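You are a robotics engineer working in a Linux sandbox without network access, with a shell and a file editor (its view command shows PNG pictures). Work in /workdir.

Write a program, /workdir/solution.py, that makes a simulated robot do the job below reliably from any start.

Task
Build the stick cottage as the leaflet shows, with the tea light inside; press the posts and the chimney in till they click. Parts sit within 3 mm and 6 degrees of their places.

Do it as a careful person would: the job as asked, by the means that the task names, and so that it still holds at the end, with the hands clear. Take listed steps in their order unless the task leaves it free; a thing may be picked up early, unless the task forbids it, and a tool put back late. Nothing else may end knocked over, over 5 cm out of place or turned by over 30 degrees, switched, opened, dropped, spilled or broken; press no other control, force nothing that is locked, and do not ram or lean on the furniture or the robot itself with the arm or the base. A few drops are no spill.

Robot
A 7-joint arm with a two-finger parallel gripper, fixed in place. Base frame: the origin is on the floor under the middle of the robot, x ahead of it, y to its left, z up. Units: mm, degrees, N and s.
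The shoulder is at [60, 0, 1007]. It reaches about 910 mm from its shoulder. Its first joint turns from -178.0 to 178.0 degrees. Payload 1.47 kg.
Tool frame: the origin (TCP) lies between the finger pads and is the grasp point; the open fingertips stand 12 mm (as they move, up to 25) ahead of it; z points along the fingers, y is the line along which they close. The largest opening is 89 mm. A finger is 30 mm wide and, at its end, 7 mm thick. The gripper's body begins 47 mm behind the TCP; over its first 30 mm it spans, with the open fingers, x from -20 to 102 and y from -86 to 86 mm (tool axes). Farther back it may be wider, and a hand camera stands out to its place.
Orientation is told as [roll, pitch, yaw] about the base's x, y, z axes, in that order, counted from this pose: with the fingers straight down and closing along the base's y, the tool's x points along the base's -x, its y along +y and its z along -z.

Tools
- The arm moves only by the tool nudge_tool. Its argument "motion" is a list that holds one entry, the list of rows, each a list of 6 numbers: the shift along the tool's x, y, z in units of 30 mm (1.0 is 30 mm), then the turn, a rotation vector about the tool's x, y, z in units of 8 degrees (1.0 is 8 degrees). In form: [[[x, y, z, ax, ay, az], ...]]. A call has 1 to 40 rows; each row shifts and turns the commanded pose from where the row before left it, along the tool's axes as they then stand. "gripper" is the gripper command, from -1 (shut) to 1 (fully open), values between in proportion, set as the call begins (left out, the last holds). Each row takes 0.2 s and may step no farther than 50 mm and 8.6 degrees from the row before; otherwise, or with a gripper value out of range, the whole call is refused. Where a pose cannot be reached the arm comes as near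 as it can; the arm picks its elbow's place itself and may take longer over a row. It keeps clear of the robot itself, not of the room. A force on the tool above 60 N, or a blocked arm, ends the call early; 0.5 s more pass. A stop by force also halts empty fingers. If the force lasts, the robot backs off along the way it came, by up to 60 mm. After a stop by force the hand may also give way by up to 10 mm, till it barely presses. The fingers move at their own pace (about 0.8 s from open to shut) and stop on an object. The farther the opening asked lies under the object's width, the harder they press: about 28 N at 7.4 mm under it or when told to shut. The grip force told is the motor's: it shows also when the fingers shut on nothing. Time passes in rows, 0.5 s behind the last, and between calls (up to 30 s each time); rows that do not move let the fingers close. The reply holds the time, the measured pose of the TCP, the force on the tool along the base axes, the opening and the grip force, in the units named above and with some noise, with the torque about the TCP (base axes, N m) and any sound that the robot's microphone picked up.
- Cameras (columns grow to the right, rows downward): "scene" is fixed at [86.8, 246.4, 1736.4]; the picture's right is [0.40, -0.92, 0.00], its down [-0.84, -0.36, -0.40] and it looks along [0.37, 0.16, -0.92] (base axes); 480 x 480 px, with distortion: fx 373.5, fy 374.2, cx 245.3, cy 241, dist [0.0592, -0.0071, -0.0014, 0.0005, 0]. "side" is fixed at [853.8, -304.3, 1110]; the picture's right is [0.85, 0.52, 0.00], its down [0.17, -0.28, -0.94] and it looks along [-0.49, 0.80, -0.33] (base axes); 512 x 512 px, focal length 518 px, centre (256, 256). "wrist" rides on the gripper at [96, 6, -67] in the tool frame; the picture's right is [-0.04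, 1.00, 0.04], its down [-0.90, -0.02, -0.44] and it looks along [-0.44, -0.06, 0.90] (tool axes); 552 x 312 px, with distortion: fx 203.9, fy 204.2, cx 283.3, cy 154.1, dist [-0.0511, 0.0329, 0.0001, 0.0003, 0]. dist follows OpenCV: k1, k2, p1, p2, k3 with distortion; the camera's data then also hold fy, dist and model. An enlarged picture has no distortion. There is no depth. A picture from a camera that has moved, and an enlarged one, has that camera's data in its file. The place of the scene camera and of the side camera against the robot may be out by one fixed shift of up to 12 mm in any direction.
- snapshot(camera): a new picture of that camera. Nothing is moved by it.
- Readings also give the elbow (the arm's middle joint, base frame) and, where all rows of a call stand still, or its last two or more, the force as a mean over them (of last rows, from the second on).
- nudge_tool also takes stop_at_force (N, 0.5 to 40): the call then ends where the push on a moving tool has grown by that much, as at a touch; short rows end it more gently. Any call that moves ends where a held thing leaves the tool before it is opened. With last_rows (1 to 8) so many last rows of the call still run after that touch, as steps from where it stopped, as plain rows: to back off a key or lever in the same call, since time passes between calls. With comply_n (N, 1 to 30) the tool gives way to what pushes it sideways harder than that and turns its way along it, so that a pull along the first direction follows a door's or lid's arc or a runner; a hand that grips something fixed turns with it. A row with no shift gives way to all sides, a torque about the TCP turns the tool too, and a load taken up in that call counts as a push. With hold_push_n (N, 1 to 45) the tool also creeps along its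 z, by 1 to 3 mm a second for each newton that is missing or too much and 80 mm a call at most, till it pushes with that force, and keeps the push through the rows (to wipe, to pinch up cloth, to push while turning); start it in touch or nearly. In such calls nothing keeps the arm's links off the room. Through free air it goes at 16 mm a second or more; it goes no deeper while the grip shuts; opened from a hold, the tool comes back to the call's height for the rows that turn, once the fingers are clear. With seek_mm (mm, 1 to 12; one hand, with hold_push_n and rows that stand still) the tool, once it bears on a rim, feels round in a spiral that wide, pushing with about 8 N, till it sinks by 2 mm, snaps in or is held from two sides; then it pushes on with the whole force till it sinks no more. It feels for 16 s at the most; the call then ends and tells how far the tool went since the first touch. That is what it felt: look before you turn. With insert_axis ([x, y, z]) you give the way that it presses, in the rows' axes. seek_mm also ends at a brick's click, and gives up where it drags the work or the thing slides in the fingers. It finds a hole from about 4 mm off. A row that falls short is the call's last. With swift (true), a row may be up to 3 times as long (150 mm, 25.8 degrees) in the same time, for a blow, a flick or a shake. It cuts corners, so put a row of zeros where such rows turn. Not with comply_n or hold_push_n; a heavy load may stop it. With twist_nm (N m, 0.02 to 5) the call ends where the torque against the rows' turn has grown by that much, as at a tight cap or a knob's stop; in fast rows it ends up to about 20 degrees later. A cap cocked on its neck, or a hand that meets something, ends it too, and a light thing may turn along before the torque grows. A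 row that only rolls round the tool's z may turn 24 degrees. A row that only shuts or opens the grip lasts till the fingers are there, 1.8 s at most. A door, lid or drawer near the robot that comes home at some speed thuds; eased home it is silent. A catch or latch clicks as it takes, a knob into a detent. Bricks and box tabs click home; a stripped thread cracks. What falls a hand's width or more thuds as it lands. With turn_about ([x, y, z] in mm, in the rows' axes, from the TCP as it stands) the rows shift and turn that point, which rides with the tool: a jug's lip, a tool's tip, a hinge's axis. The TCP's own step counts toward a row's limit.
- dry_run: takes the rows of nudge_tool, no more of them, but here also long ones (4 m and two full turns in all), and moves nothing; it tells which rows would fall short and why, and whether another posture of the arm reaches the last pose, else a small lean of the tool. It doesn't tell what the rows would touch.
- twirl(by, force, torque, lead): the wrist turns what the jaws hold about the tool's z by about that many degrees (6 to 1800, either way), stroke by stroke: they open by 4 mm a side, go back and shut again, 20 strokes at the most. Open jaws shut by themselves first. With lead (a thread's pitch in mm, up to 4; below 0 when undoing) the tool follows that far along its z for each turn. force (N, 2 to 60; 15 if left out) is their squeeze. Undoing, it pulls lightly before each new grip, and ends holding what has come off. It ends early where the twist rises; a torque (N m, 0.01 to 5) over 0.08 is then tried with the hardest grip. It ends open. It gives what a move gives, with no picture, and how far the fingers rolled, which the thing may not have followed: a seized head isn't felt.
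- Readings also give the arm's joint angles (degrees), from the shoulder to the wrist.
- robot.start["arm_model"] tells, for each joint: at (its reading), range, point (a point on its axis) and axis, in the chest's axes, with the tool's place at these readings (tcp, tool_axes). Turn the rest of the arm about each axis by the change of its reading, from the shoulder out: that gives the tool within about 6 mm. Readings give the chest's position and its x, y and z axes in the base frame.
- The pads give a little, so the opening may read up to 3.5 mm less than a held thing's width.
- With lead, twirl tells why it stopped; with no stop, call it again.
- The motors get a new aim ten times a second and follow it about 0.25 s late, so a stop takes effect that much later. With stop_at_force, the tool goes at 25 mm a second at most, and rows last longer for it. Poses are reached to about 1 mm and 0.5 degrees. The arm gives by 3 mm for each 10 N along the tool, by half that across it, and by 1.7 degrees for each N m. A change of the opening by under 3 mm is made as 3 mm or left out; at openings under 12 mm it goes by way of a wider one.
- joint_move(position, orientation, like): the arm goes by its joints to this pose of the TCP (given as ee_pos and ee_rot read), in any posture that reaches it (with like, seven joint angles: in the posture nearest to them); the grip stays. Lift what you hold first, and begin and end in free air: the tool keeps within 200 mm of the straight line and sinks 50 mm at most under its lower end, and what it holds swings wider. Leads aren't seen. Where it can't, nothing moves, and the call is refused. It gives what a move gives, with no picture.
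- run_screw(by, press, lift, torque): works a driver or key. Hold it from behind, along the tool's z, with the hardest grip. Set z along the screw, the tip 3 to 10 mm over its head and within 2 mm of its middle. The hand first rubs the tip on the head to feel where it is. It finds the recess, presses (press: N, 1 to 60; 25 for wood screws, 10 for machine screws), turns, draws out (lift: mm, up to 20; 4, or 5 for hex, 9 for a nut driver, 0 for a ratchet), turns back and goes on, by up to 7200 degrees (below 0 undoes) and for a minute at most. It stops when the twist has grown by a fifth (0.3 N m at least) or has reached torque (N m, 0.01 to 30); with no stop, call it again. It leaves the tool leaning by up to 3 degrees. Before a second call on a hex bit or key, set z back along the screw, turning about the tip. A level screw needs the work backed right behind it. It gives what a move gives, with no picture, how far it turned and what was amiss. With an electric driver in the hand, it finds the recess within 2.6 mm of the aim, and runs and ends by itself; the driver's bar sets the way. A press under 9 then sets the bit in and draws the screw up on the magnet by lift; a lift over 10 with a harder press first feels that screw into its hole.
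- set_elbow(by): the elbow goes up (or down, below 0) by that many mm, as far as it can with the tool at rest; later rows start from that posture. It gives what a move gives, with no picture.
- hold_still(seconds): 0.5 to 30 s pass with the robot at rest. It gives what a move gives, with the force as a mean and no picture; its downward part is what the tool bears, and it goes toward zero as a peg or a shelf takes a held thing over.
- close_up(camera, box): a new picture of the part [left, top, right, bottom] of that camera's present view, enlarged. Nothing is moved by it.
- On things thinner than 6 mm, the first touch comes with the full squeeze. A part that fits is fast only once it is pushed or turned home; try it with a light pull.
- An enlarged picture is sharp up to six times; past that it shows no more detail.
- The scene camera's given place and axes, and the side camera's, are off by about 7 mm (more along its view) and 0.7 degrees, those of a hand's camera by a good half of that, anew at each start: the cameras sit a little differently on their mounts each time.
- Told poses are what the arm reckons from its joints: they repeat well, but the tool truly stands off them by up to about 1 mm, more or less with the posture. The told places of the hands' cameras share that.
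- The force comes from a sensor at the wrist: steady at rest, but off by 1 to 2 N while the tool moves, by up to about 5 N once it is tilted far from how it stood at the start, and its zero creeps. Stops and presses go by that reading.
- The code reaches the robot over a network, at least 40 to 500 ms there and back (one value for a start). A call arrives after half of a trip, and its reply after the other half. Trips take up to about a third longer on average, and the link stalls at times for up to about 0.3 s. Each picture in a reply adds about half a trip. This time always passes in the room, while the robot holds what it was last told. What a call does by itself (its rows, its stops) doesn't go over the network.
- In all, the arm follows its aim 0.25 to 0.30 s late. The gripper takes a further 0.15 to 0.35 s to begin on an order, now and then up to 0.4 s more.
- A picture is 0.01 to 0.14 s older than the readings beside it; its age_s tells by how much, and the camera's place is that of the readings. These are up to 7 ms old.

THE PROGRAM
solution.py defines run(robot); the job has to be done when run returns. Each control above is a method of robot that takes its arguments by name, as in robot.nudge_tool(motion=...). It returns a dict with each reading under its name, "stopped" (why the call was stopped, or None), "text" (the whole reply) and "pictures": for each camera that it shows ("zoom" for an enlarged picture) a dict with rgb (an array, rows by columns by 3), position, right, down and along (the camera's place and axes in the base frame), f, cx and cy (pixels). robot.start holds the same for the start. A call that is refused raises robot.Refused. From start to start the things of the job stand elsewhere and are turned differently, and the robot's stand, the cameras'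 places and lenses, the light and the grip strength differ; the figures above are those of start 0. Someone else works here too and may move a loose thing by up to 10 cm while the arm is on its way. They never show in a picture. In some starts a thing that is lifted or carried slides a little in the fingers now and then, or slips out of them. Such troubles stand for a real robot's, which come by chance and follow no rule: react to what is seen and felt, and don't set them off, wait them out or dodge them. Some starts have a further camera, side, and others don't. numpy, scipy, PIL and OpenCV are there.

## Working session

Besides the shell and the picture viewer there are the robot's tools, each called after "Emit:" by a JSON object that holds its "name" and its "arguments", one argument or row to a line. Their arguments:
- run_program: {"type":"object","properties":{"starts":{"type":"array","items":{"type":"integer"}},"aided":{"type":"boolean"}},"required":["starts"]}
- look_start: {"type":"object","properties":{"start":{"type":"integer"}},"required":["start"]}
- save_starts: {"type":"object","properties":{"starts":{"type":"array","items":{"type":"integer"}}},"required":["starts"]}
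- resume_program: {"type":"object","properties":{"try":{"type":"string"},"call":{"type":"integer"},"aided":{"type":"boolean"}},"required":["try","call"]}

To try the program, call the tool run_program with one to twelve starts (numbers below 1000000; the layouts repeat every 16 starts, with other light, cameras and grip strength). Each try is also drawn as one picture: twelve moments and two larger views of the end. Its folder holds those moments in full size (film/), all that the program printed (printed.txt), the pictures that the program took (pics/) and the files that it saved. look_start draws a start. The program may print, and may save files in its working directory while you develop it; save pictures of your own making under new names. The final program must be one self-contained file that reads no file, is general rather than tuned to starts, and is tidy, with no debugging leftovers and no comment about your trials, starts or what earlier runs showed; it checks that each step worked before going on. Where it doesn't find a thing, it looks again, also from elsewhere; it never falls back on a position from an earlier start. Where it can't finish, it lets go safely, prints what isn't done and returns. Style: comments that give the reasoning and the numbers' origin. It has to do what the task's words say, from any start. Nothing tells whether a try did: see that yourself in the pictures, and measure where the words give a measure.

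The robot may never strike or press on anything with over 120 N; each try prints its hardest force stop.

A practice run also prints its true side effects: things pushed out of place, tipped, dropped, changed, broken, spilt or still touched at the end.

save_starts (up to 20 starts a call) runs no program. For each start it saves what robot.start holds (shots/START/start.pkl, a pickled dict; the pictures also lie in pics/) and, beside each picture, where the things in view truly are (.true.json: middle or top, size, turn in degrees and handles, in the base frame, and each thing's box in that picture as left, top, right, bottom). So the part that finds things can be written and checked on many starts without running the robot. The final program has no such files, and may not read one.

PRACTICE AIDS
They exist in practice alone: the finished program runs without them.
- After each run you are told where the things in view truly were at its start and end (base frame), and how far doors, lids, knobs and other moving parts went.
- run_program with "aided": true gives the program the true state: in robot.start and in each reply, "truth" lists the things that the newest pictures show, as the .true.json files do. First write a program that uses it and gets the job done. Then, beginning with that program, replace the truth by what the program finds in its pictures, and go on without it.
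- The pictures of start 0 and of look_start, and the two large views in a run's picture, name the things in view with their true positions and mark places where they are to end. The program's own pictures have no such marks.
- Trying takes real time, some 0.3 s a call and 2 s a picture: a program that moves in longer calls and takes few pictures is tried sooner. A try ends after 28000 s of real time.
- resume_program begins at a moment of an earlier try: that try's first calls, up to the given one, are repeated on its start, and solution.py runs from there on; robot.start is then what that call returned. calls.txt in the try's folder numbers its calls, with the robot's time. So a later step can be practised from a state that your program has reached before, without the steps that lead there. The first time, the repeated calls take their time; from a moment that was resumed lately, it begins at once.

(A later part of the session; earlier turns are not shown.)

Emit:
{"name": "run_program", "arguments": {
  "starts": [415,416,417,418,419,421,422,423],
  "aided": true
}}

```text
start 415: the program ran to its end; ended at 718 s after 544 calls; force stops 0; side effects: none; picture: runs/027_start415/film.png
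truly, at the start (base frame, mm): plain wall panel middle [550.0, 527.0, 783.0], turned -52.0 degrees; window panel middle [458.0, 646.0, 783.0], turned -52.0 degrees; window panel middle [464.0, 460.0, 783.0], turned -52.0 degrees; door panel middle [355.0, 589.0, 783.0], turned 47.0 degrees; battery tea light middle [564.0, 101.0, 762.0], turned -87.0 degrees; stick roof middle [721.0, 156.0, 779.0], turned 123.0 degrees; picket fence middle [740.0, -41.0, 767.0], turned 128.0 degrees; picket fence middle [804.0, 0.0, 767.0], turned 131.0 degrees; grooved post middle [402.0, 332.0, 795.0], turned 121.0 degrees; grooved post middle [360.0, 406.0, 797.0], turned -52.0 degrees; grooved post middle [321.0, 455.0, 797.0], turned -52.0 degrees; grooved post middle [267.0, 526.0, 795.0], turned 56.0 degrees; chimney middle [780.0, -73.0, 752.0], turned -6.0 degrees
truly, at the end (base frame, mm): plain wall panel middle [672.0, 369.0, 799.0], turned -52.0 degrees; window panel middle [587.0, 379.0, 799.0], turned -142.0 degrees; window panel middle [661.0, 284.0, 799.0], turned -142.0 degrees; door panel middle [577.0, 295.0, 799.0], turned -52.0 degrees; battery tea light middle [624.0, 332.0, 771.0], turned -101.0 degrees; stick roof middle [625.0, 331.0, 879.0], turned 128.0 degrees; picket fence middle [497.0, 300.0, 771.0], turned -53.0 degrees; picket fence middle [561.0, 217.0, 771.0], turned -52.0 degrees; grooved post middle [635.0, 416.0, 801.0], turned 38.0 degrees; grooved post middle [708.0, 321.0, 801.0], turned -52.0 degrees; grooved post middle [540.0, 342.0, 801.0], turned -52.0 degrees; grooved post middle [613.0, 247.0, 801.0], turned 38.0 degrees; chimney middle [625.0, 331.0, 923.0], turned 75.0 degrees; garden baseboard middle [602.0, 314.0, 751.0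], turned -52.0 degrees; cottage kit board middle [587.0, 302.0, 749.0], turned -52.0 degrees; leaflet middle [836.0, 508.0, 867.0], turned -48.0 degrees
The cottage is built.

start 416: the program ran to its end; ended at 812 s after 517 calls; force stops 0; side effects: none; picture: runs/027_start416/film.png
truly, at the start (base frame, mm): plain wall panel middle [320.0, 676.0, 776.0], turned -37.0 degrees; window panel middle [196.0, 775.0, 776.0], turned 169.0 degrees; window panel middle [257.0, 593.0, 776.0], turned -37.0 degrees; door panel middle [140.0, 664.0, 776.0], turned -88.0 degrees; battery tea light middle [206.0, 427.0, 753.0], turned -58.0 degrees; stick roof middle [586.0, 391.0, 772.0], turned 56.0 degrees; picket fence middle [631.0, 197.0, 760.0], turned 143.0 degrees; picket fence middle [695.0, 296.0, 760.0], turned 137.0 degrees; grooved post middle [220.0, 482.0, 790.0], turned -129.0 degrees; grooved post middle [174.0, 518.0, 790.0], turned 143.0 degrees; grooved post middle [152.0, 546.0, 788.0], turned 151.0 degrees; grooved post middle [56.0, 605.0, 788.0], turned 143.0 degrees; chimney middle [660.0, 131.0, 746.0], turned -150.0 degrees; cottage kit board middle [408.0, 477.0, 743.0], turned -37.0 degrees; garden baseboard middle [419.0, 492.0, 746.0], turned -37.0 degrees
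truly, at the end (base frame, mm): plain wall panel middle [470.0, 558.0, 791.0], turned -37.0 degrees; window panel middle [390.0, 547.0, 791.0], turned -128.0 degrees; window panel middle [481.0, 478.0, 791.0], turned -127.0 degrees; door panel middle [401.0, 467.0, 791.0], turned -38.0 degrees; battery tea light middle [436.0, 513.0, 764.0], turned -166.0 degrees; stick roof middle [435.0, 512.0, 867.0], turned 143.0 degrees; picket fence middle [327.0, 452.0, 764.0], turned 143.0 degrees; picket fence middle [406.0, 391.0, 764.0], turned -37.0 degrees; grooved post middle [425.0, 593.0, 793.0], turned -127.0 degrees; grooved post middle [516.0, 523.0, 793.0], turned 142.0 degrees; grooved post middle [356.0, 502.0, 793.0], turned 143.0 degrees; grooved post middle [446.0, 432.0, 793.0], turned 143.0 degrees; chimney middle [435.0, 512.0, 909.0], turned 152.0 degrees; garden baseboard middle [419.0, 491.0, 746.0], turned -37.0 degrees; cottage kit board middle [408.0, 477.0, 743.0], turned -37.0 degrees; leaflet middle [647.0, 689.0, 859.0], turned -32.0 degrees
The cottage is built.

start 417: the program ran to its end; ended at 717 s after 502 calls; force stops 0; side effects: none; picture: runs/027_start417/film.png
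truly, at the start (base frame, mm): plain wall panel middle [380.0, 551.0, 778.0], turned -47.0 degrees; window panel middle [283.0, 655.0, 778.0], turned -47.0 degrees; window panel middle [304.0, 480.0, 778.0], turned -47.0 degrees; door panel middle [212.0, 558.0, 778.0], turned 24.0 degrees; battery tea light middle [328.0, 262.0, 758.0], turned 105.0 degrees; stick roof middle [724.0, 199.0, 774.0], turned -141.0 degrees; picket fence middle [609.0, 52.0, 762.0], turned 121.0 degrees; picket fence middle [661.0, 71.0, 762.0], turned 131.0 degrees; grooved post middle [250.0, 377.0, 791.0], turned -47.0 degrees; grooved post middle [210.0, 420.0, 791.0], turned 131.0 degrees; grooved post middle [170.0, 463.0, 791.0], turned 38.0 degrees; grooved post middle [129.0, 506.0, 791.0], turned -47.0 degrees; chimney middle [575.0, 1.0, 748.0], turned -167.0 degrees; cottage kit board middle [433.0, 341.0, 745.0], turned -47.0 degrees; garden baseboard middle [447.0, 354.0, 748.0], turned -47.0 degrees
truly, at the end (base frame, mm): plain wall panel middle [508.0, 412.0, 793.0], turned -47.0 degrees; window panel middle [427.0, 415.0, 793.0], turned -137.0 degrees; window panel middle [506.0, 332.0, 793.0], turned -137.0 degrees; door panel middle [425.0, 334.0, 793.0], turned -47.0 degrees; battery tea light middle [467.0, 372.0, 766.0], turned 141.0 degrees; stick roof middle [467.0, 373.0, 869.0], turned -46.0 degrees; picket fence middle [350.0, 331.0, 766.0], turned 133.0 degrees; picket fence middle [418.0, 259.0, 766.0], turned 133.0 degrees; grooved post middle [469.0, 453.0, 794.0], turned -47.0 degrees; grooved post middle [547.0, 370.0, 794.0], turned 133.0 degrees; grooved post middle [386.0, 375.0, 794.0], turned 44.0 degrees; grooved post middle [464.0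, 292.0, 794.0], turned -137.0 degrees; chimney middle [467.0, 373.0, 910.0], turned -132.0 degrees; garden baseboard middle [447.0, 355.0, 748.0], turned -47.0 degrees; cottage kit board middle [433.0, 341.0, 745.0], turned -47.0 degrees
The cottage is built.

start 418: the program ran to its end; ended at 2919 s after 2027 calls; force stops 1, the hardest at 67 N; side effects: sc post1 is still touched; picture: runs/027_start418/film.png
truly, at the start (base frame, mm): plain wall panel middle [170.0, 608.0, 780.0], turned -36.0 degrees; window panel middle [56.0, 692.0, 780.0], turned -36.0 degrees; window panel middle [109.0, 525.0, 780.0], turned -36.0 degrees; door panel middle [-5.0, 608.0, 780.0], turned -36.0 degrees; battery tea light middle [313.0, 158.0, 752.0], turned -173.0 degrees; stick roof middle [600.0, 316.0, 776.0], turned 169.0 degrees; picket fence middle [480.0, 122.0, 765.0], turned 131.0 degrees; picket fence middle [535.0, 191.0, 765.0], turned 160.0 degrees; grooved post middle [75.0, 415.0, 794.0], turned -36.0 degrees; grooved post middle [7.0, 455.0, 792.0], turned 140.0 degrees; grooved post middle [-19.0, 484.0, 794.0], turned 144.0 degrees; grooved post middle [-67.0, 518.0, 794.0], turned -36.0 degrees; chimney middle [406.0, 91.0, 750.0], turned -129.0 degrees; cottage kit board middle [261.0, 413.0, 748.0], turned -36.0 degrees; garden baseboard middle [272.0, 428.0, 750.0], turned -36.0 degrees
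truly, at the end (base frame, mm): plain wall panel middle [172.0, 612.0, 780.0], turned -36.0 degrees; window panel middle [57.0, 695.0, 780.0], turned -36.0 degrees; window panel middle [110.0, 528.0, 780.0], turned -36.0 degrees; door panel middle [-4.0, 611.0, 780.0], turned -36.0 degrees; battery tea light middle [313.0, 158.0, 752.0], turned -173.0 degrees; stick roof middle [602.0, 320.0, 776.0], turned 169.0 degrees; picket fence middle [482.0, 125.0, 765.0], turned 131.0 degrees; picket fence middle [537.0, 195.0, 765.0], turned 160.0 degrees; grooved post middle [345.0, 599.0, 803.0], turned -43.0 degrees; grooved post middle [77.0, 417.0, 794.0], turned -126.0 degrees; grooved post middle [-18.0, 487.0, 794.0], turned 144.0 degrees; grooved post middle [-65.0, 521.0, 794.0], turned -36.0 degrees; chimney middle [406.0, 91.0, 750.0], turned -129.0 degrees; cottage kit board middle [263.0, 416.0, 748.0], turned -36.0 degrees; garden baseboard middle [330.0, 499.0, 757.0], turned -43.0 degrees
Stopped: the post won't go into its place. Not done: step 2 (post), step 2 (post), step 2

start 419: the program ran to its end; ended at 788 s after 505 calls; force stops 0; side effects: none; picture: runs/027_start419/film.png
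truly, at the start (base frame, mm): plain wall panel middle [677.0, 13.0, 772.0], turned -103.0 degrees; window panel middle [708.0, 153.0, 772.0], turned -103.0 degrees; window panel middle [575.0, 36.0, 772.0], turned -103.0 degrees; door panel middle [591.0, 184.0, 772.0], turned 69.0 degrees; battery tea light middle [335.0, -408.0, 752.0], turned 8.0 degrees; stick roof middle [591.0, -469.0, 768.0], turned -98.0 degrees; picket fence middle [386.0, -477.0, 757.0], turned 80.0 degrees; picket fence middle [453.0, -486.0, 757.0], turned 76.0 degrees; grooved post middle [458.0, 0.0, 784.0], turned 62.0 degrees; grooved post middle [473.0, 81.0, 786.0], turned -103.0 degrees; grooved post middle [486.0, 139.0, 786.0], turned -103.0 degrees; grooved post middle [499.0, 196.0, 786.0], turned -12.0 degrees; chimney middle [329.0, -482.0, 742.0], turned 179.0 degrees
truly, at the end (base frame, mm): plain wall panel middle [634.0, -173.0, 787.0], turned -103.0 degrees; window panel middle [591.0, -104.0, 787.0], turned 167.0 degrees; window panel middle [565.0, -216.0, 787.0], turned 167.0 degrees; door panel middle [522.0, -147.0, 787.0], turned 77.0 degrees; battery tea light middle [578.0, -160.0, 760.0], turned 15.0 degrees; stick roof middle [579.0, -160.0, 864.0], turned -103.0 degrees; picket fence middle [455.0, -182.0, 760.0], turned 76.0 degrees; picket fence middle [478.0, -85.0, 760.0], turned 77.0 degrees; grooved post middle [646.0, -117.0, 789.0], turned 76.0 degrees; grooved post middle [621.0, -228.0, 789.0], turned -103.0 degrees; grooved post middle [535.0, -91.0, 789.0], turned -102.0 degrees; grooved post middle [509.0, -203.0, 789.0], turned -104.0 degrees; chimney middle [579.0, -160.0, 905.0], turned 70.0 degrees; garden baseboard middle [552.0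, -154.0, 742.0], turned -103.0 degrees; cottage kit board middle [533.0, -150.0, 740.0], turned -103.0 degrees
The cottage is built.

start 421: the program ran to its end; ended at 831 s after 632 calls; force stops 0; side effects: none; picture: runs/027_start421/film.png
truly, at the start (base frame, mm): plain wall panel middle [537.0, 536.0, 773.0], turned -57.0 degrees; window panel middle [459.0, 657.0, 773.0], turned -57.0 degrees; window panel middle [448.0, 478.0, 773.0], turned -57.0 degrees; door panel middle [370.0, 600.0, 773.0], turned -57.0 degrees; battery tea light middle [586.0, 159.0, 753.0], turned 66.0 degrees; stick roof middle [704.0, 158.0, 769.0], turned -179.0 degrees; picket fence middle [672.0, -7.0, 758.0], turned 123.0 degrees; picket fence middle [764.0, 35.0, 758.0], turned 124.0 degrees; grooved post middle [376.0, 386.0, 787.0], turned -57.0 degrees; grooved post middle [344.0, 436.0, 787.0], turned 123.0 degrees; grooved post middle [311.0, 486.0, 787.0], turned -57.0 degrees; grooved post middle [267.0, 514.0, 785.0], turned 113.0 degrees; chimney middle [860.0, -47.0, 735.0], turned 120.0 degrees
truly, at the end (base frame, mm): plain wall panel middle [641.0, 372.0, 788.0], turned -57.0 degrees; window panel middle [562.0, 389.0, 788.0], turned -147.0 degrees; window panel middle [623.0, 293.0, 788.0], turned -147.0 degrees; door panel middle [544.0, 310.0, 788.0], turned -57.0 degrees; battery tea light middle [592.0, 340.0, 761.0], turned 67.0 degrees; stick roof middle [592.0, 340.0, 866.0], turned 123.0 degrees; picket fence middle [468.0, 321.0, 761.0], turned 123.0 degrees; picket fence middle [522.0, 236.0, 761.0], turned -57.0 degrees; grooved post middle [610.0, 421.0, 790.0], turned -58.0 degrees; grooved post middle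 [672.0, 324.0, 790.0], turned 122.0 degrees; grooved post middle [512.0, 358.0, 790.0], turned -57.0 degrees; grooved post middle [575.0, 261.0, 790.0], turned 33.0 degrees; chimney middle [592.0, 340.0, 908.0], turned -117.0 degrees; garden baseboard middle [570.0, 326.0, 743.0], turned -57.0 degrees; cottage kit board middle [553.0, 316.0, 740.0], turned -57.0 degrees
The cottage is built.

start 422: the program ran to its end; ended at 1128 s after 849 calls; force stops 0; side effects: none; picture: runs/027_start422/film.png
truly, at the start (base frame, mm): plain wall panel middle [345.0, 664.0, 767.0], turned -40.0 degrees; window panel middle [236.0, 756.0, 767.0], turned -40.0 degrees; window panel middle [277.0, 584.0, 767.0], turned -40.0 degrees; door panel middle [168.0, 676.0, 767.0], turned -40.0 degrees; battery tea light middle [527.0, 149.0, 742.0], turned -121.0 degrees; stick roof middle [623.0, 349.0, 763.0], turned 64.0 degrees; picket fence middle [607.0, 171.0, 752.0], turned 147.0 degrees; picket fence middle [694.0, 242.0, 752.0], turned 140.0 degrees; grooved post middle [213.0, 457.0, 779.0], turned 123.0 degrees; grooved post middle [190.0, 514.0, 781.0], turned -40.0 degrees; grooved post middle [138.0, 531.0, 779.0], turned 147.0 degrees; grooved post middle [109.0, 570.0, 779.0], turned 144.0 degrees; chimney middle [705.0, 156.0, 737.0], turned 61.0 degrees
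truly, at the end (base frame, mm): plain wall panel middle [489.0, 539.0, 782.0], turned -40.0 degrees; window panel middle [408.0, 532.0, 782.0], turned -130.0 degrees; window panel middle [495.0, 459.0, 782.0], turned 50.0 degrees; door panel middle [415.0, 452.0, 782.0], turned -40.0 degrees; battery tea light middle [452.0, 496.0, 756.0], turned -15.0 degrees; stick roof middle [453.0, 496.0, 859.0], turned 140.0 degrees; picket fence middle [339.0, 441.0, 755.0], turned 140.0 degrees; picket fence middle [415.0, 376.0, 755.0], turned -41.0 degrees; grooved post middle [445.0, 576.0, 784.0], turned 49.0 degrees; grooved post middle [533.0, 502.0, 784.0], turned -41.0 degrees; grooved post middle [371.0, 489.0, 784.0], turned 140.0 degrees; grooved post middle [458.0, 415.0, 784.0], turned 140.0 degrees; chimney middle [453.0, 496.0, 901.0], turned -45.0 degrees; garden baseboard middle [434.0, 475.0, 737.0], turned -40.0 degrees; cottage kit board middle [423.0, 460.0, 735.0], turned -40.0 degrees; leaflet middle [601.0, 685.0, 854.0], turned -39.0 degrees
The cottage is built.

start 423: the program ran to its end; ended at 749 s after 547 calls; force stops 0; side effects: none; picture: runs/027_start423/film.png
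truly, at the start (base frame, mm): plain wall panel middle [465.0, 421.0, 779.0], turned -53.0 degrees; window panel middle [379.0, 537.0, 779.0], turned -53.0 degrees; window panel middle [380.0, 358.0, 779.0], turned -53.0 degrees; door panel middle [290.0, 463.0, 779.0], turned 170.0 degrees; battery tea light middle [367.0, 101.0, 755.0], turned 40.0 degrees; stick roof middle [657.0, 75.0, 775.0], turned 18.0 degrees; picket fence middle [619.0, -125.0, 764.0], turned 124.0 degrees; picket fence middle [696.0, -76.0, 764.0], turned 130.0 degrees; grooved post middle [315.0, 261.0, 793.0], turned 127.0 degrees; grooved post middle [289.0, 289.0, 791.0], turned 131.0 degrees; grooved post middle [244.0, 357.0, 793.0], turned -53.0 degrees; grooved post middle [183.0, 411.0, 791.0], turned 145.0 degrees; chimney middle [399.0, 36.0, 741.0], turned -159.0 degrees; cottage kit board middle [495.0, 204.0, 746.0], turned -53.0 degrees; garden baseboard middle [511.0, 216.0, 749.0], turned -53.0 degrees
truly, at the end (base frame, mm): plain wall panel middle [579.0, 267.0, 794.0], turned -53.0 degrees; window panel middle [498.0, 279.0, 794.0], turned -144.0 degrees; window panel middle [567.0, 186.0, 794.0], turned -143.0 degrees; door panel middle [487.0, 198.0, 794.0], turned 127.0 degrees; battery tea light middle [532.0, 233.0, 767.0], turned 99.0 degrees; stick roof middle [533.0, 232.0, 871.0], turned 127.0 degrees; picket fence middle [410.0, 204.0, 767.0], turned 127.0 degrees; picket fence middle [470.0, 123.0, 767.0], turned -53.0 degrees; grooved post middle [544.0, 313.0, 796.0], turned 127.0 degrees; grooved post middle [613.0, 221.0, 796.0], turned 126.0 degrees; grooved post middle [452.0, 244.0, 796.0], turned 127.0 degrees; grooved post middle [520.0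, 152.0, 796.0], turned 127.0 degrees; chimney middle [533.0, 232.0, 913.0], turned -136.0 degrees; garden baseboard middle [511.0, 217.0, 749.0], turned -53.0 degrees; cottage kit board middle [495.0, 204.0, 746.0], turned -53.0 degrees
The cottage is built.
```

```bash
cd /workdir && export OMP_NUM_THREADS=1 OPENBLAS_NUM_THREADS=1 && python3 dev/sm.py 27; grep -h '^face' runs/027_start*/log.txt | sort -k9 | awk '{print}' | head -60
```

```text
415(L15) t717 snaps 5 BUILT creep 0.3 n13 worst 1.7 fence tilt 0| door@346:SLID; chim:detour; fenc@445:SLIP; s0.78
416(L0) t809 snaps 5 BUILT creep 1.1 n13 worst 1.4 light tilt 0| wind@340:rim; wind@346:the window panel doesn't show as it should from the side; s0.78
417(L1) t715 snaps 5 BUILT creep 0.8 n13 worst 1.8 light tilt 0| fenc@475:rim
418(L2) t2918 snaps 1 FAIL creep 90.5 n13 worst 462.8 imney tilt 180| post@143:SLID; post@154:rim; post@201:rim; post@215:rim; post@229:rim; post@245:rim; post@260:rim; post@273:rim; post@286:rim; post@301:rim; post@302:the post doesn't go in; post@340:rim; post@354:rim; post@355:SLID; post@364:rim; post@379:rim; post@380:SLID; post@391:rim; post@392:SLID; post@402:rim; post@403:SLID; post@413:rim; post@414:SLID; post@425:rim; post@426:the post doesn't go in; post@463:rim; post@477:rim; post@491:rim; post@504:rim; post@517:rim; post@530:rim; post@543:rim; post@557:rim; post@558:the post doesn't go in; post@596:rim; post@609:rim; post@623:rim; post@637:rim; post@651:rim; post@665:rim; post@679:rim; post@694:rim; post@695:the post doesn't go in; post@720:SLIP; s0.87; post@777:rim; post@791:rim; post@805:rim; post@818:rim; post@832:rim; post@845:rim; post@859:rim; post@872:rim; post@873:the post doesn't go in; post@887:the post isn't where it was; s0.66; post@931:SLID; post@947:rim; post@948:SLID;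 post@962:rim; post@963:SLID; post@976:rim; post@977:SLID; post@990:rim; post@991:SLID; post@1004:rim; post@1005:SLID; post@1019:rim; post@1020:SLID; post@1033:rim; post@1034:SLID; post@1046:rim; post@1047:the post doesn't go in; post@1070:SLID; post@1084:rim; post@1085:SLID; post@1099:rim; post@1100:SLID; post@1114:rim; post@1129:rim; post@1130:SLID; post@1145:rim; post@1146:SLID; post@1160:rim; post@1161:SLID; post@1174:rim; post@1175:SLID; post@1187:rim; post@1188:the post doesn't go in; post@1223:rim; post@1238:rim; post@1253:rim; post@1267:rim; post@
419(L3) t786 snaps 5 BUILT creep 0.7 n13 worst 1.7 fence tilt 0| chim:detour
421(L5) t829 snaps 5 BUILT creep 0.9 n13 worst 2.0 imney tilt 0| post@223:SLIP; s0.92; s0.90; post:detour; post@305:rim; post@306:SLID; chim@511:SLIP; s0.87
422(L6) t1126 snaps 5 BUILT creep 1.2 n13 worst 3.9 imney tilt 0| post@166:SLIP; s0.73; wind@357:SLIP; s0.76; wind:detour; wind:detour; wind@463:rim; wind@476:rim; wind@477:SLID; wind@493:rim; wind@509:SLID; wind@518:rim; wind@519:SLID; wind@528:rim; wind@539:rim; wind@556:rim; wind@557:SLID; wind@568:rim; wind@586:rim; door@649:SLID; door@669:rim; door@676:the door panel doesn't show as it should from the side; s0.68; chim:detour
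423(L7) t748 snaps 5 BUILT creep 0.8 n13 worst 1.3  roof tilt 0| post@191:SLIP; s0.93; post@266:SLID; post@274:rim; post@275:SLID; wind@357:SLID; wind@392:rim
face [-0.05  0.36  0.08  0.53 -0.29 -0.01] 0.67
face [-0.06  0.21 -0.2   0.49  0.38 -0.01] 0.74
face [-0.09  0.34 -0.26  0.45 -0.42 -0.21] 0.89
face [-0.09  0.67  0.35  1.43  0.61  0.05] 0.90
face [-0.12  0.55  0.32  1.12 -0.65  0.01] 0.86
face [-0.19  0.23  0.5   0.36  0.44  0.03] 0.83
face [-0.19 -0.41 -0.02 -0.14  0.18  0.12] 0.84
face [-0.22  0.57  0.54 -0.19 -0.33  0.02] 0.81
face [-0.35  0.63 -0.16 -0.02 -0.36 -0.12] 0.83
face [-0.38  0.91  0.79  0.28 -0.27  0.08] 0.81
face [-0.45  0.23  0.69 -0.15  0.86 -0.07] 0.83
face [-0.71 -0.96 -1.27  0.26 -0.21  0.03] 0.16
face [-0.76 -0.87  0.25  0.1   0.95 -0.26] 0.74
face [-1.08  1.13  0.23  0.28 -0.24 -0.18] 0.91
face [0.08 0.25 1.28 0.57 0.11 0.06] 0.81
face [0.12 0.28 0.65 0.5  0.45 0.02] 0.82
face [ 0.19  0.11  0.7   0.66 -0.11  0.  ] 0.89
face [-1.21  0.57 -6.   -1.03 -1.07 -0.2 ] 0.47
face [ 0.24 -0.13  1.18 -0.13  0.03  0.06] 0.70
face [ 0.1  -0.19  0.11 -0.13  0.1   0.09] 0.74
face [ 0.14 -0.08  0.95  0.08 -0.06  0.06] 0.74
face [ 0.71  0.14  2.12 -0.54 -1.01 -0.03] 0.74
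face [ 0.6  -0.33  1.3   0.31  0.21  0.04] 0.78
face [ 0.07 -0.01 -0.53 -0.15 -0.41  0.02] 0.79
face [ 0.24 -0.16  0.35  0.02 -0.47  0.08] 0.79
face [ 0.48 -0.15  1.09  0.27 -0.36  0.02] 0.80
face [ 0.    0.27 -0.4   0.02 -0.36  0.02] 0.82
face [ 0.74 -0.52 -0.08  0.47 -0.01  0.04] 0.82
face [ 0.96 -0.54 -0.12  0.55  0.23  0.03] 0.82
face [ 0.24  0.47  0.15 -0.61 -0.12 -0.18] 0.83
face [ 0.29  0.34  0.36  0.5   0.18 -0.09] 0.83
face [ 0.56 -0.5   0.26  0.27 -0.13  0.12] 0.83
face [ 0.02  0.37  0.94  0.58 -0.49  0.13] 0.85
face [ 0.34 -0.31 -0.01  0.02 -0.41 -0.07] 0.85
face [ 0.11 -0.29  0.26  0.25 -0.44  0.04] 0.86
face [ 0.15  0.37 -0.3   0.6  -0.19 -0.01] 0.86
face [ 0.22  0.09  0.76 -0.09 -0.93 -0.02] 0.87
face [ 0.32  0.71  0.64  0.39 -0.85 -0.14] 0.87
face [ 0.41 -0.31  0.72  0.05 -0.39  0.11] 0.87
face [ 0.49  0.06  1.77  0.52 -0.9  -0.17] 0.87
face [ 0.24  0.29  1.46  0.68 -0.53 -0.1 ] 0.85
face [ 0.1   0.18  1.88  0.21 -0.48 -0.1 ] 0.87
```

```bash
cd /workdir && grep -n -m3 'MISHAP' runs/027_start418/log.txt; grep -n 'STEP' runs/027_start418/log.txt; cat dev/lg.py dev/show.py
```

```text
481:MISHAP the post doesn't go in
658:MISHAP the post doesn't go in
845:MISHAP the post doesn't go in
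243:STEP post
303:STEP post
# usage: lg.py run_start pattern occurrence before after   (compact call lines)
import sys,re,glob
L=open(glob.glob('/workdir/runs/'+sys.argv[1])[0]+'/log.txt').read().splitlines()
L=[l for l in L if 'cand' not in l]
i=[i for i,l in enumerate(L) if re.search(sys.argv[2],l)][int(sys.argv[3])]
for l in L[max(0,i-int(sys.argv[4])):i+1+int(sys.argv[5])]:
    if '-q' not in sys.argv: l=re.sub(r' q \[.*?\]','',l)
    l=re.sub(r'stopped in row (\d+): the force on the tool changed by as much as was asked.*','TOUCH',l)
    print(re.sub(r' +',' ',l).replace(', ',' ')[:260])
# usage: show.py rundir cols i j k ...
import sys; sys.path.insert(0,'/workdir/dev')
from lib import *
d=glob.glob('/workdir/runs/'+sys.argv[1])[0]; P=pics(d)
idx=[]
for a in sys.argv[3:]:
    if '-' in a[1:]: x,y=a.split('-'); idx+=list(range(int(x),min(int(y)+1,len(P))))
    else: idx.append(int(a))
ims=[]
for i in idx:
    im=np.ascontiguousarray(view_of(P[i]).raw[...,::-1]); cv2.putText(im,str(i),(5,20),0,.7,(0,0,255),2); ims.append(im)
mont(ims,'/workdir/v/show.png',int(sys.argv[2]))
```

```bash
cd /workdir && python3 dev/lg.py 027_start418 'STEP post' 0 0 100
```

```text
STEP post
PLAN post True 0.60 slant 0.69 0.01 askew 0.00 short 0 w 15.12
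 .132 t186/276 [561.8 82.5 967.5] [-30.2 12.4 -143.9] F [0.1 0.5 0. ] w 89.00 {'out of reach approached as far as the arm can': 'row 1'}
 .134 t192/279 [75.1 414.3 885.2] [0.6 -0.8 -125.4] F [0.2 0.8 0.1] w 33.30 
 pic 61
confirm [-1.05 -0.72 0.17 0.56 -0.01 0.56]
 shown 0.89
 .136 t194/281 [74.1 414.1 872.9] [0.0 -0.1 -124.9] F [0.1 1.3 0.2] w 33.30 
 .137 t197/282 [75.0 413.9 831.7] [0.0 -0.2 -125.4] F [-0.1 0.9 0. ] w 33.30 
 pic 62
confirm [ 0.03 0.08 0.08 0.12 0.02 -0.6 ]
 shown 0.88
 shown 0.84
 .139 t199/285 [75.0 413.9 831.8] [0.0 -0.1 -125.3] F [-0. 0.9 0.1] w 15.40 
 .140 t202/288 [74.7 413.1 861.4] [0.0 -0.1 -125.3] F [0. 0.8 0. ] w 15.40 
 .141 t203/289 [74.7 413.2 861.5] [0.0 -0.1 -125.4] F [-0.1 0.8 0.1] w 15.40 {'out of reach approached as far as the arm can': 'row 1'}
 .143 t207/294 [276.2 530.6 867.5] [0.0 -0.1 -126.0] F [0.1 0.9 0. ] w 15.40 
 pic 63
 evidence 0.63
SLID [ 0. -0.25 3.5 0.2 -0. 0.01]
 shown 0.93
 .145 t209/297 [275.6 528.8 856.1] [-0.1 -0.2 -126.0] F [0.3 0.9 0. ] w 15.40 
 pic 64
host [ 0.03 0.37 -0.02 0.01 -0. 0.03] 0.80
 .147 t211/300 [275.5 529.3 851.6] [0.7 -0.1 -126.5] F [ 0.2 0.8 -0. ] w 15.40 
 .148 t213/301 [276.6 530.3 851.8] [0.0 -0.1 -126.0] F [0. 0.8 0. ] w 15.40 
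 .149 t214/303 [275.9 530.0 851.7] [-0.1 -0.1 -126.0] F [ 0.1 0.9 -0.1] w 15.40 
 .150 t216/305 [275.5 530.4 844.8] [0.2 -0.2 -126.3] F [0. 0.8 0.4] w 15.40 TOUCH
 .151 t218/308 [275.6 530.2 844.8] [0.1 -0.1 -126.2] F [-0.5 0.6 3.2] w 15.40 
 .152 t219/311 [275.2 530.4 844.8] [0.3 -0.1 -126.3] F [0. 0.3 5.7] w 15.40 
 .153 t220/314 [275.2 530.6 844.8] [0.4 -0.1 -126.3] F [ 0. -0.4 7.3] w 15.40 
 .154 t222/316 [274.8 529.7 844.1] [0.7 0.0 -126.3] F [ 0.2 0.6 -0.1] w 15.40 
lowered [-0.45 -0.23 5.97]
 .155 t223/318 [275.0 529.4 842.8] [0.6 -0.2 -126.3] F [-0.4 -0.2 1.2] w 15.40 
 .156 t225/321 [275.0 529.4 840.5] [0.7 0.0 -126.3] F [-0.1 0.3 0.5] w 15.40 
 .157 t226/324 [274.9 529.3 838.4] [0.7 0.0 -126.3] F [0.1 0.6 0.1] w 15.40 
 .158 t228/327 [274.8 529.3 836.5] [0.7 0.0 -126.3] F [ 0.1 0.6 -0. ] w 15.40 
 .159 t229/329 [274.9 529.4 836.7] [0.7 0.0 -126.3] F [0.1 0.5 0.1] w 15.40 
 .160 t231/332 [274.8 529.3 836.8] [0.7 0.0 -126.3] F [0. 0.6 0. ] w 25.30 
 pic 65
 .162 t233/334 [274.5 530.2 892.1] [0.7 0.0 -126.3] F [0.1 0.8 0. ] w 25.30 
 pic 66
confirm [ 0.28 -0.02 1.04 0.11 -0.04 0.15]
 shown 0.86
 shown 0.97
sits [ 0.25 -0.09 1.04] 0.19
 .165 t236/336 [276.3 529.1 888.6] [-0.2 -0.2 -126.2] F [0.1 0.8 0.1] w 25.30 
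 .166 t238/337 [276.4 529.2 887.7] [-0.2 -0.2 -126.2] F [-0. 0.9 0.1] w 6.40 
 .167 t240/338 [275.7 528.7 875.4] [0.1 0.2 -125.8] F [0.1 0.7 0. ] w 6.40 
 .168 t241/338 [275.6 530.0 875.8] [-0.2 -0.1 -126.3] F [0.1 0.6 0.1] w 6.40 
 .169 t243/339 [275.7 528.9 874.5] [0.1 0.2 -125.7] F [0.2 0.6 0.1] w 6.40 
 .170 t245/341 [275.9 529.2 863.4] [0.1 0.2 -125.8] F [0. 0.4 1.1] w 6.70 TOUCH
 .171 t246/345 [276.2 529.0 863.2] [0.0 0.1 -126.0] F [-0. 0.6 3.4] w 6.70 
 .172 t249/349 [276.3 529.1 862.0] [0.0 0.3 -126.0] F [-0.1 0.2 6.6] w 3.50 {'heard': 'snap'}
 .173 t250/351 [276.3 528.6 862.1] [0.2 0.1 -126.0] F [0. 3.1 0.2] w 3.50 
 .174 t252/354 [276.5 528.4 917.3] [0.2 0.0 -126.0] F [ 0. 0.6 -2. ] w 2.90 
 pic 67
confirm [ 0.65 -0.12 -0.57 -0.9 0.86 4.38]
 shown 0.53
sits [ 1.46 0.42 -0.48] 4.68
STEP post
PLAN post True 0.74 slant 0.11 0.01 askew 0.00 short 0 w 15.12
 .179 t258/361 [7.0 456.7 886.1] [0.2 0.1 -40.2] F [0. 0.6 0.3] w 32.60 
 pic 68
confirm [-0.53 0.23 -0.11 -0.18 -0.05 -0.3 ]
 shown 0.99
 .181 t260/362 [7.2 455.9 870.3] [-0.1 -0.3 -40.7] F [-0.1 0.6 0.2] w 32.60 
 .182 t262/364 [7.3 455.9 830.2] [0.0 -0.3 -40.3] F [0.1 0.6 0.1] w 32.60 
 pic 69
confirm [ 0.07 -0.05 -0.11 0.06 -0.07 -0.21]
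 shown 0.99
 shown 0.80
 .184 t265/367 [7.3 455.9 830.4] [0.0 -0.3 -40.2] F [-0. 0.5 0.3] w 15.40 
 .185 t268/370 [7.8 456.2 860.1] [0.0 -0.3 -40.3] F [0. 0.7 0. ] w 15.40 
 .186 t269/371 [7.7 456.2 860.0] [0.0 -0.3 -40.2] F [-0.1 0.5 0.1] w 15.40 {'out of reach approached as far as the arm can': 'row 1'}
 .188 t274/377 [367.0 461.8 866.2] [-0.1 0.2 -36.3] F [0. 0.6 0. ] w 15.40 
 pic 70
 evidence 0.56
hold [-1. 0.3 1. 0.15 0. 0.23]
 shown 0.88
 .190 t276/380 [366.7 462.3 853.9] [0.3 -0.1 -35.9] F [0.2 0.5 0.2] w 15.40 
 pic 71
 dragged [-5.09 8.44 -0.01 0. -0. 0.03] 0.06
host [-0.3 -0.21 -0. -0. 0. 0. ] 0.03
 .192 t278/383 [365.9 462.7 850.8] [0.3 -0.1 -35.8] F [-0.3 0.4 2. ] w 15.40 
 .193 t279/386 [366.3 463.0 850.8] [0.0 0.0 -36.1] F [-0.6 -0.8 6. ] w 15.40 
 .194 t281/388 [366.3 462.8 850.7] [0.1 0.1 -36.1] F [-1. -0.4 7.2] w 15.40 
 .195 t282/391 [366.3 462.5 850.7] [0.0 0.0 -36.1] F [-0.4 0.2 2. ] w 15.40 TOUCH
 .196 t284/394 [366.5 462.6 850.8] [0.0 0.0 -36.1] F [-0.7 -0.4 3.9] w 15.40 
 .197 t285/397 [366.6 462.8 850.8] [-0.1 0.0 -36.1] F [-1.4 -1.7 7.2] w 15.40 
 .198 t286/399 [367.3 462.5 849.9] [0.0 0.1 -36.1] F [-1.4 -1.6 8.7] w 15.40 
 .199 t288/402 [367.4 462.3 849.1] [0.2 0.0 -36.1] F [-0.8 -1.7 10. ] w 15.40 
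 .200 t289/404 [367.4 462.4 849.1] [0.3 -0.1 -36.2] F [-1.2 -2.8 14. ] w 15.40 
 .201 t291/407 [367.1 462.5 850.8] [0.3 0.2 -36.1] F [-1. 1.1 3.3] w 15.40 
lowered [ 0.68 0.37 14.91]
 .202 t293/409 [367.0 461.8 866.5] [0.3 -0.1 -36.1] F [-0.1 0.7 -0.1] w 15.40 
 pic 72
 evidence 0.59
hold [ 0. 0.24 0.5 0.25 -0. 0.15]
 shown 0.91
 .204 t295/412 [366.9 461.9 853.7] [0.2 -0.1 -36.1] F [0. 0.6 0. ] w 15.40 
```

```bash
cd /workdir && grep -h "snap" runs/02[567]_start*/log.txt | sed -E 's/.* F (\[[^]]*\]) w ([0-9.]+).*/\2/' | sort -n | uniq -c | awk '{printf "%s×%s ", $2, $1}'; echo; cat src/40_arm.py
```

```text
0.00×4 3.50×1 4.50×1 14.80×7 15.10×37 15.20×21 15.50×1 15.60×4 15.70×1 16.00×8 17.90×1 18.00×2 18.10×1 18.20×1 18.40×4 18.50×4 18.70×1 18.80×1 
# ----------------------------------------------------------------------------
# The arm: its kinematics, and the robot's controls in terms of poses.
# ----------------------------------------------------------------------------

HAND_DOWN = np.diag([-1.0, 1, -1])   # the tool's axes at zero roll, pitch and yaw
FULL_OPENING = 89.0
ROW_UNITS = np.array([30, 30, 30, 8, 8, 8.0])
MOST_ROWS = 40
ARM_LENGTH = 642.0   # from the shoulder to the wrist's pivot, with the elbow 4 degrees from where the arm gives up


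class Mishap(Exception):
    """Something went otherwise than planned; the step in hand has to be thought over."""


class NoWay(Mishap):
    """The arm can't get where it should without touching something."""


class Hopeless(Exception):
    """Trying again won't help."""


def hand_facing(azimuth):
    """The tool's axes with the fingers straight down and the camera's side toward that azimuth."""
    return turn(0, 0, azimuth + 180)[:3, :3] @ HAND_DOWN


def line_to(start, goal, step=35.0, angle_step=7.0):
    """Poses along the straight way, one for each row."""
    whole = offset(start, goal)
    n = int(max(norm(whole[:3]) / step, norm(whole[3:]) / angle_step)) + 1
    return [nudged(start, whole * (i + 1) / n) for i in range(n)]


class Arm:
    def __init__(self, robot):
        self.robot = robot
        start, model = robot.start, robot.start["arm_model"]
        self.chest = pose(start["chest position"], np.array(start["chest axes"]).T)
        self.zero, self.pivots, self.hinges = (np.array(model[k], float) for k in ("at", "point", "axis"))
        self.zero_tool = pose(model["tcp"], np.array(model["tool_axes"]).T)
        self.shoulder = apply(self.chest, self.pivots[0])
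        self.limits = np.array(model["range"], float) + (8, -8)   # room for corrections
        self.limits[3, 0] = 35   # the elbow is straight at 23 degrees, and the arm gives up some 11 before
        self.clicked = False   # set by any click that the microphone picks up
        self.held, self.in_hand = None, None   # the part in the fingers and its pose in the tool frame
        self.read(start)
        self.aim = self.tool   # the commanded pose, from which rows are counted
        self.free_force = self.force   # the last reading with the hand touching nothing
        self.lens = start["pictures"]["wrist"]
        self.mount = inv(self.tool) @ View(self.lens).told
        self.correction = np.eye(4)   # from the wrist camera's told place to its true one
        self.balance = np.ones(3)     # gains that take out its colour cast

    def call(self, control, **arguments):
        try:
            reply = getattr(self.robot, control)(**arguments)
        except self.robot.Refused as refusal:
            raise NoWay(str(refusal)) from refusal
        self.clicked |= any(sound in str(reply.get("heard")) for sound in ("snap", "click"))
        return reply

    def read(self, reply):
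        self.tool = pose(reply["ee_pos"], Rotation.from_euler("xyz", reply["ee_rot"], True).as_matrix() @ HAND_DOWN)
        self.joints = np.array(reply["joint angles"], float)
        self.force = np.array(reply.get("mean force", reply["wrist_force"]), float)
        self.opening = float(reply["width"])
        self.stopped = reply["stopped"]
        note_reply(self, reply)  #DBG

    def chain(self, joints):
        """The tool's pose, and each joint's place and axis, at these joint angles."""
        T, places, axes = self.chest, [], []
        for pivot, hinge, by in zip(self.pivots, self.hinges, np.radians(joints - self.zero)):
            places.append(T[:3, :3] @ pivot + T[:3, 3])
            axes.append(T[:3, :3] @ hinge)
            R = cv2.Rodrigues(hinge * by)[0]
            T = T @ pose(pivot - R @ pivot, R)
        return T @ self.zero_tool, np.array(places), np.array(axes)

    def wrist(self, T):
        """From the shoulder to the point on the tool's axis that lies 76 mm beside the wrist's pivot."""
        return T[..., :3, 3] - 247 * T[..., :3, 2] - self.shoulder

    def stretch(self, T):
        """The least distance from the shoulder to the wrist's pivot."""
        wrist, axis = self.wrist(T), T[..., :3, 2]
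        return np.hypot(np.sum(wrist * axis, axis=-1), norm(np.cross(wrist, axis), axis=-1) - 76)

    def reaches(self, T):
        return (norm(self.wrist(T), axis=-1) > 260) & (self.stretch(T) < ARM_LENGTH + 4)

    def eased(self, T, in_hand):
        """The pose, leant toward the shoulder by as little as brings it within reach. The foot of the part
        in the hand, or else the fingertips, stay in place."""
        centre = apply(T, (0, 0, 25) if in_hand is None else in_hand[:3, 3])
        for _ in range(8):
            if (excess := self.stretch(T) - ARM_LENGTH) < 0.1:
                break
            lever = self.shoulder + self.wrist(T) - centre
            lean = unit(np.cross(lever, self.shoulder - centre)) * min(np.degrees(excess / norm(lever)), 3)
            T = pose(centre) @ turn(*lean) @ pose(-centre) @ T
        return T

    def posture(self, T):
        """Joint angles with the elbow up that give this pose, or None."""
        for forearm_roll in (0, 80, -80) if self.reaches(T) else ():
            q = np.array([heading(self.wrist(T)), 20, 0, 90, forearm_roll, 60, 0.0])
            q[6] = heading((inv(self.chain(q)[0]) @ T)[:3, 0])
            for _ in range(35):
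                now, places, axes = self.chain(q)
                miss = offset(now, T)
                if norm(miss[:3]) < 0.3 and norm(miss[3:]) < 0.1:
                    q[[4, 6]] = (q[[4, 6]] + 180) % 360 - 180
                    if np.all((q >= self.limits[:, 0]) & (q <= self.limits[:, 1])) and abs(q[4]) < 135:
                        return q
                    break
                # A degree of turn counts as 4 mm. The upper arm's roll stays at zero: that is elbow up.
                J = np.c_[np.radians(np.cross(axes, now[:3, 3] - places)), 4 * axes].T * (np.arange(7) != 2)
                step = J.T @ np.linalg.solve(J @ J.T + 0.02 * np.eye(6), miss * (1, 1, 1, 4, 4, 4))
                q += step * min(1, 25 / np.abs(step).max())
                q[3] = max(q[3], 30)
        return None

    def rows(self, poses):
        rows, last = [], self.aim
        for T in poses:
            step = inv(last) @ T
            rows.append((np.r_[step[:3, 3], rotvec(step)] / ROW_UNITS).tolist())
            last = T
        return rows

    def dry_run(self, poses):
        sparse = [self.eased(T, self.in_hand) for T in poses[::-1][::len(poses) // MOST_ROWS + 1][::-1]]
        text = self.call("dry_run", motion=[self.rows(sparse)])["text"]
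        note('   dry:', text[:200]) if 'short' in text else None  #DBG
        return text

    def can_follow(self, poses):
        return "would fall short: row" not in self.dry_run(poses)

    def can_assume(self, T):
        """Whether some posture gives this pose without the arm meeting the robot's body."""
        verdict = self.dry_run([T])
        return "would fall short: row" not in verdict or "another posture" in verdict

    def follow(self, poses, rest=1, opening=None, touch=None, loaded=False, **extra):
        """Run through the poses. Gives True if a touch of that many newtons, as asked for, ended the move."""
        if opening is not None:
            extra["gripper"] = float(np.clip(2 * opening / FULL_OPENING - 1, -1, 1))
        if touch is not None:
            extra["stop_at_force"] = float(touch)
        poses = [self.eased(T, self.in_hand) for T in poses + poses[-1:] * rest]
        # Leaning may have made a row longer than the 50 mm and 8.6 degrees that are allowed.
        poses = [T for a, b in zip([self.aim] + poses, poses) for T in line_to(a, b, 46, 8)]
        for first in range(0, len(poses), MOST_ROWS):
            batch, before = poses[first:first + MOST_ROWS], self.force
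            self.read(self.call("nudge_tool", motion=[self.rows(batch)], **extra))
            # Counting the next rows from the measured pose makes up for this move's small miss.
            # Under load the arm stands off its aim by design, and that must not be made up for.
            self.aim = batch[-1] if loaded and not self.stopped else self.tool
            if touch is not None and "as much as was asked" in (self.stopped or ""):
                return True
            distance, turned = gap(batch[-1], self.tool)
            if self.stopped:
                raise Mishap(self.stopped)
            if not loaded and (distance > 7 or turned > 3):
                if norm(self.force - before) > 9:   # something holds it back: take the load off
                    self.aim = batch[-1]
                    self.move(self.tool, loaded=True)
                raise Mishap("the arm fell short of its aim")
        return False

    def move(self, goal, step=35.0, **how):
        return self.follow(line_to(self.aim, goal, step), **how)

    def poise(self, goal):
        """Come to rest at a pose near by in free air, to some tenths of a millimetre."""
        goal = self.eased(goal, self.in_hand)
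        for _ in range(3):
            self.move(goal, step=8, rest=2)
            distance, turned = gap(goal, self.tool)
            if distance < 0.6 and turned < 0.4:
                break
        self.free_force = self.force

    def set_opening(self, opening, **how):
        # The fingers begin up to 0.75 s late and take 0.8 s for the whole way; a call lasts 0.5 s past its rows.
        self.follow([self.aim], rest=2 + int(abs(opening - self.opening) / 20), opening=opening, **how)

    def grip(self):
        """Shut the fingers and give way to the sideways load that this brings. A few newtons at the top of a panel
        wedge it in its holder, and lifting it would then drag the kit."""
        free = self.force
        self.set_opening(0, loaded=True)
        for _ in range(3):
            if norm(load := np.clip(self.force - free, -8, 8) * (1, 1, 0)) < 1.5:
                break
            self.move(pose(0.3 * load) @ self.aim, rest=2, loaded=True)   # the arm gives by up to 3 mm for 10 N

    def push(self, limit, lowest):
        """From a light touch, push straight down in small steps until a click, that force or that height
        of the TCP; then ease off. Gives True if the force was reached."""
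        start, zero, drift = self.tool, self.free_force, np.zeros(3)
        outward = unit((start[:3, 3] - self.shoulder) * (1, 1, 0))
        for _ in range(25):
            force = self.force - zero
            if force[2] > limit or self.clicked or self.tool[2, 3] < lowest:
                break
            # The arm gives by 1 mm for 1.8 N, and as it bends the hand tips and wanders outward by a quarter
            # of that, which drags the kit along. So lean against that, and follow what sideways force is left.
            aside = np.clip(force, -8, 8) * (1, 1, 0)
            drift += 0.03 * aside
            down = np.clip((limit + 1 - force[2]) / 1.8, 1, 3.5 if force[2] > 2 else 2)
            step = drift + 0.15 * aside - down * (UP + 0.2 * outward * (force[2] > 2))
            self.follow([nudged(self.aim, np.r_[step, offset(self.tool, start)[3:]])], rest=2, loaded=True)
        reached = self.force[2] - zero[2] > limit
        self.move(self.tool, step=8)
        return reached

    def raise_elbow(self):
        """The elbow drifts sideways from move to move, and all plans take it to be up."""
        if abs(self.joints[2]) > 20:
            self.read(self.call("set_elbow", by=400))
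            self.aim = self.tool

    def swing(self, goal, posture):
        """Go by the joints, in free air."""
        angles = Rotation.from_matrix(goal[:3, :3] @ HAND_DOWN).as_euler("xyz", True)
        self.read(self.call("joint_move", position=goal[:3, 3].tolist(), orientation=angles.tolist(),
                            like=posture.tolist()))
        self.aim = self.tool
        if self.stopped:
            raise Mishap(self.stopped)

    def enlarge(self, low=(0, 0), high=(1, 1)):
        """A new wrist picture of the part between these shares of the whole view's width and height."""
        size = np.tile(self.lens["rgb"].shape[1::-1], 2)
        reply = self.call("close_up", camera="wrist", box=[int(round(v)) for v in np.r_[low, high] * size])
        note_picture(self, reply)  #DBG
        fingers = [(finger_shape(round(self.opening)), self.tool)]
        return View(reply["pictures"]["zoom"], self.correction, self.balance, fingers)

    def look(self, points, margin=8.0):
        """A wrist picture enlarged on these points, with a margin in mm."""
        size = np.array(self.lens["rgb"].shape[1::-1], float)
        local = apply(inv(self.tool @ self.mount @ self.correction), points)
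        flat = np.clip(local[:, :2] / np.maximum(local[:, 2:], 20), -1.5, 1.5)
        r2 = np.sum(flat ** 2, axis=1, keepdims=True)
        k1, k2 = self.lens.get("dist", (0, 0))[:2]
        pixels = self.lens["f"] * flat * (1 + k1 * r2 + k2 * r2 ** 2) + (self.lens["cx"], self.lens["cy"])
        pad = margin * self.lens["f"] / max(local[:, 2].mean(), 50)
        low, high = np.clip((pixels.min(0) - pad) / size, 0, 1), np.clip((pixels.max(0) + pad) / size, 0, 1)
        half = max(*(high - low), 1 / 6) / 2   # sharp up to six times
        middle = np.clip((low + high) / 2, half, 1 - half)
        return self.enlarge(middle - half, middle + half)

    def tiles(self):
        """Most of the view as four enlarged pictures: in the plain one thin parts lose their colour."""
        return [self.enlarge((x, y), (x + 0.43, y + 0.43)) for x in (0.08, 0.49) for y in (0, 0.4)]
```

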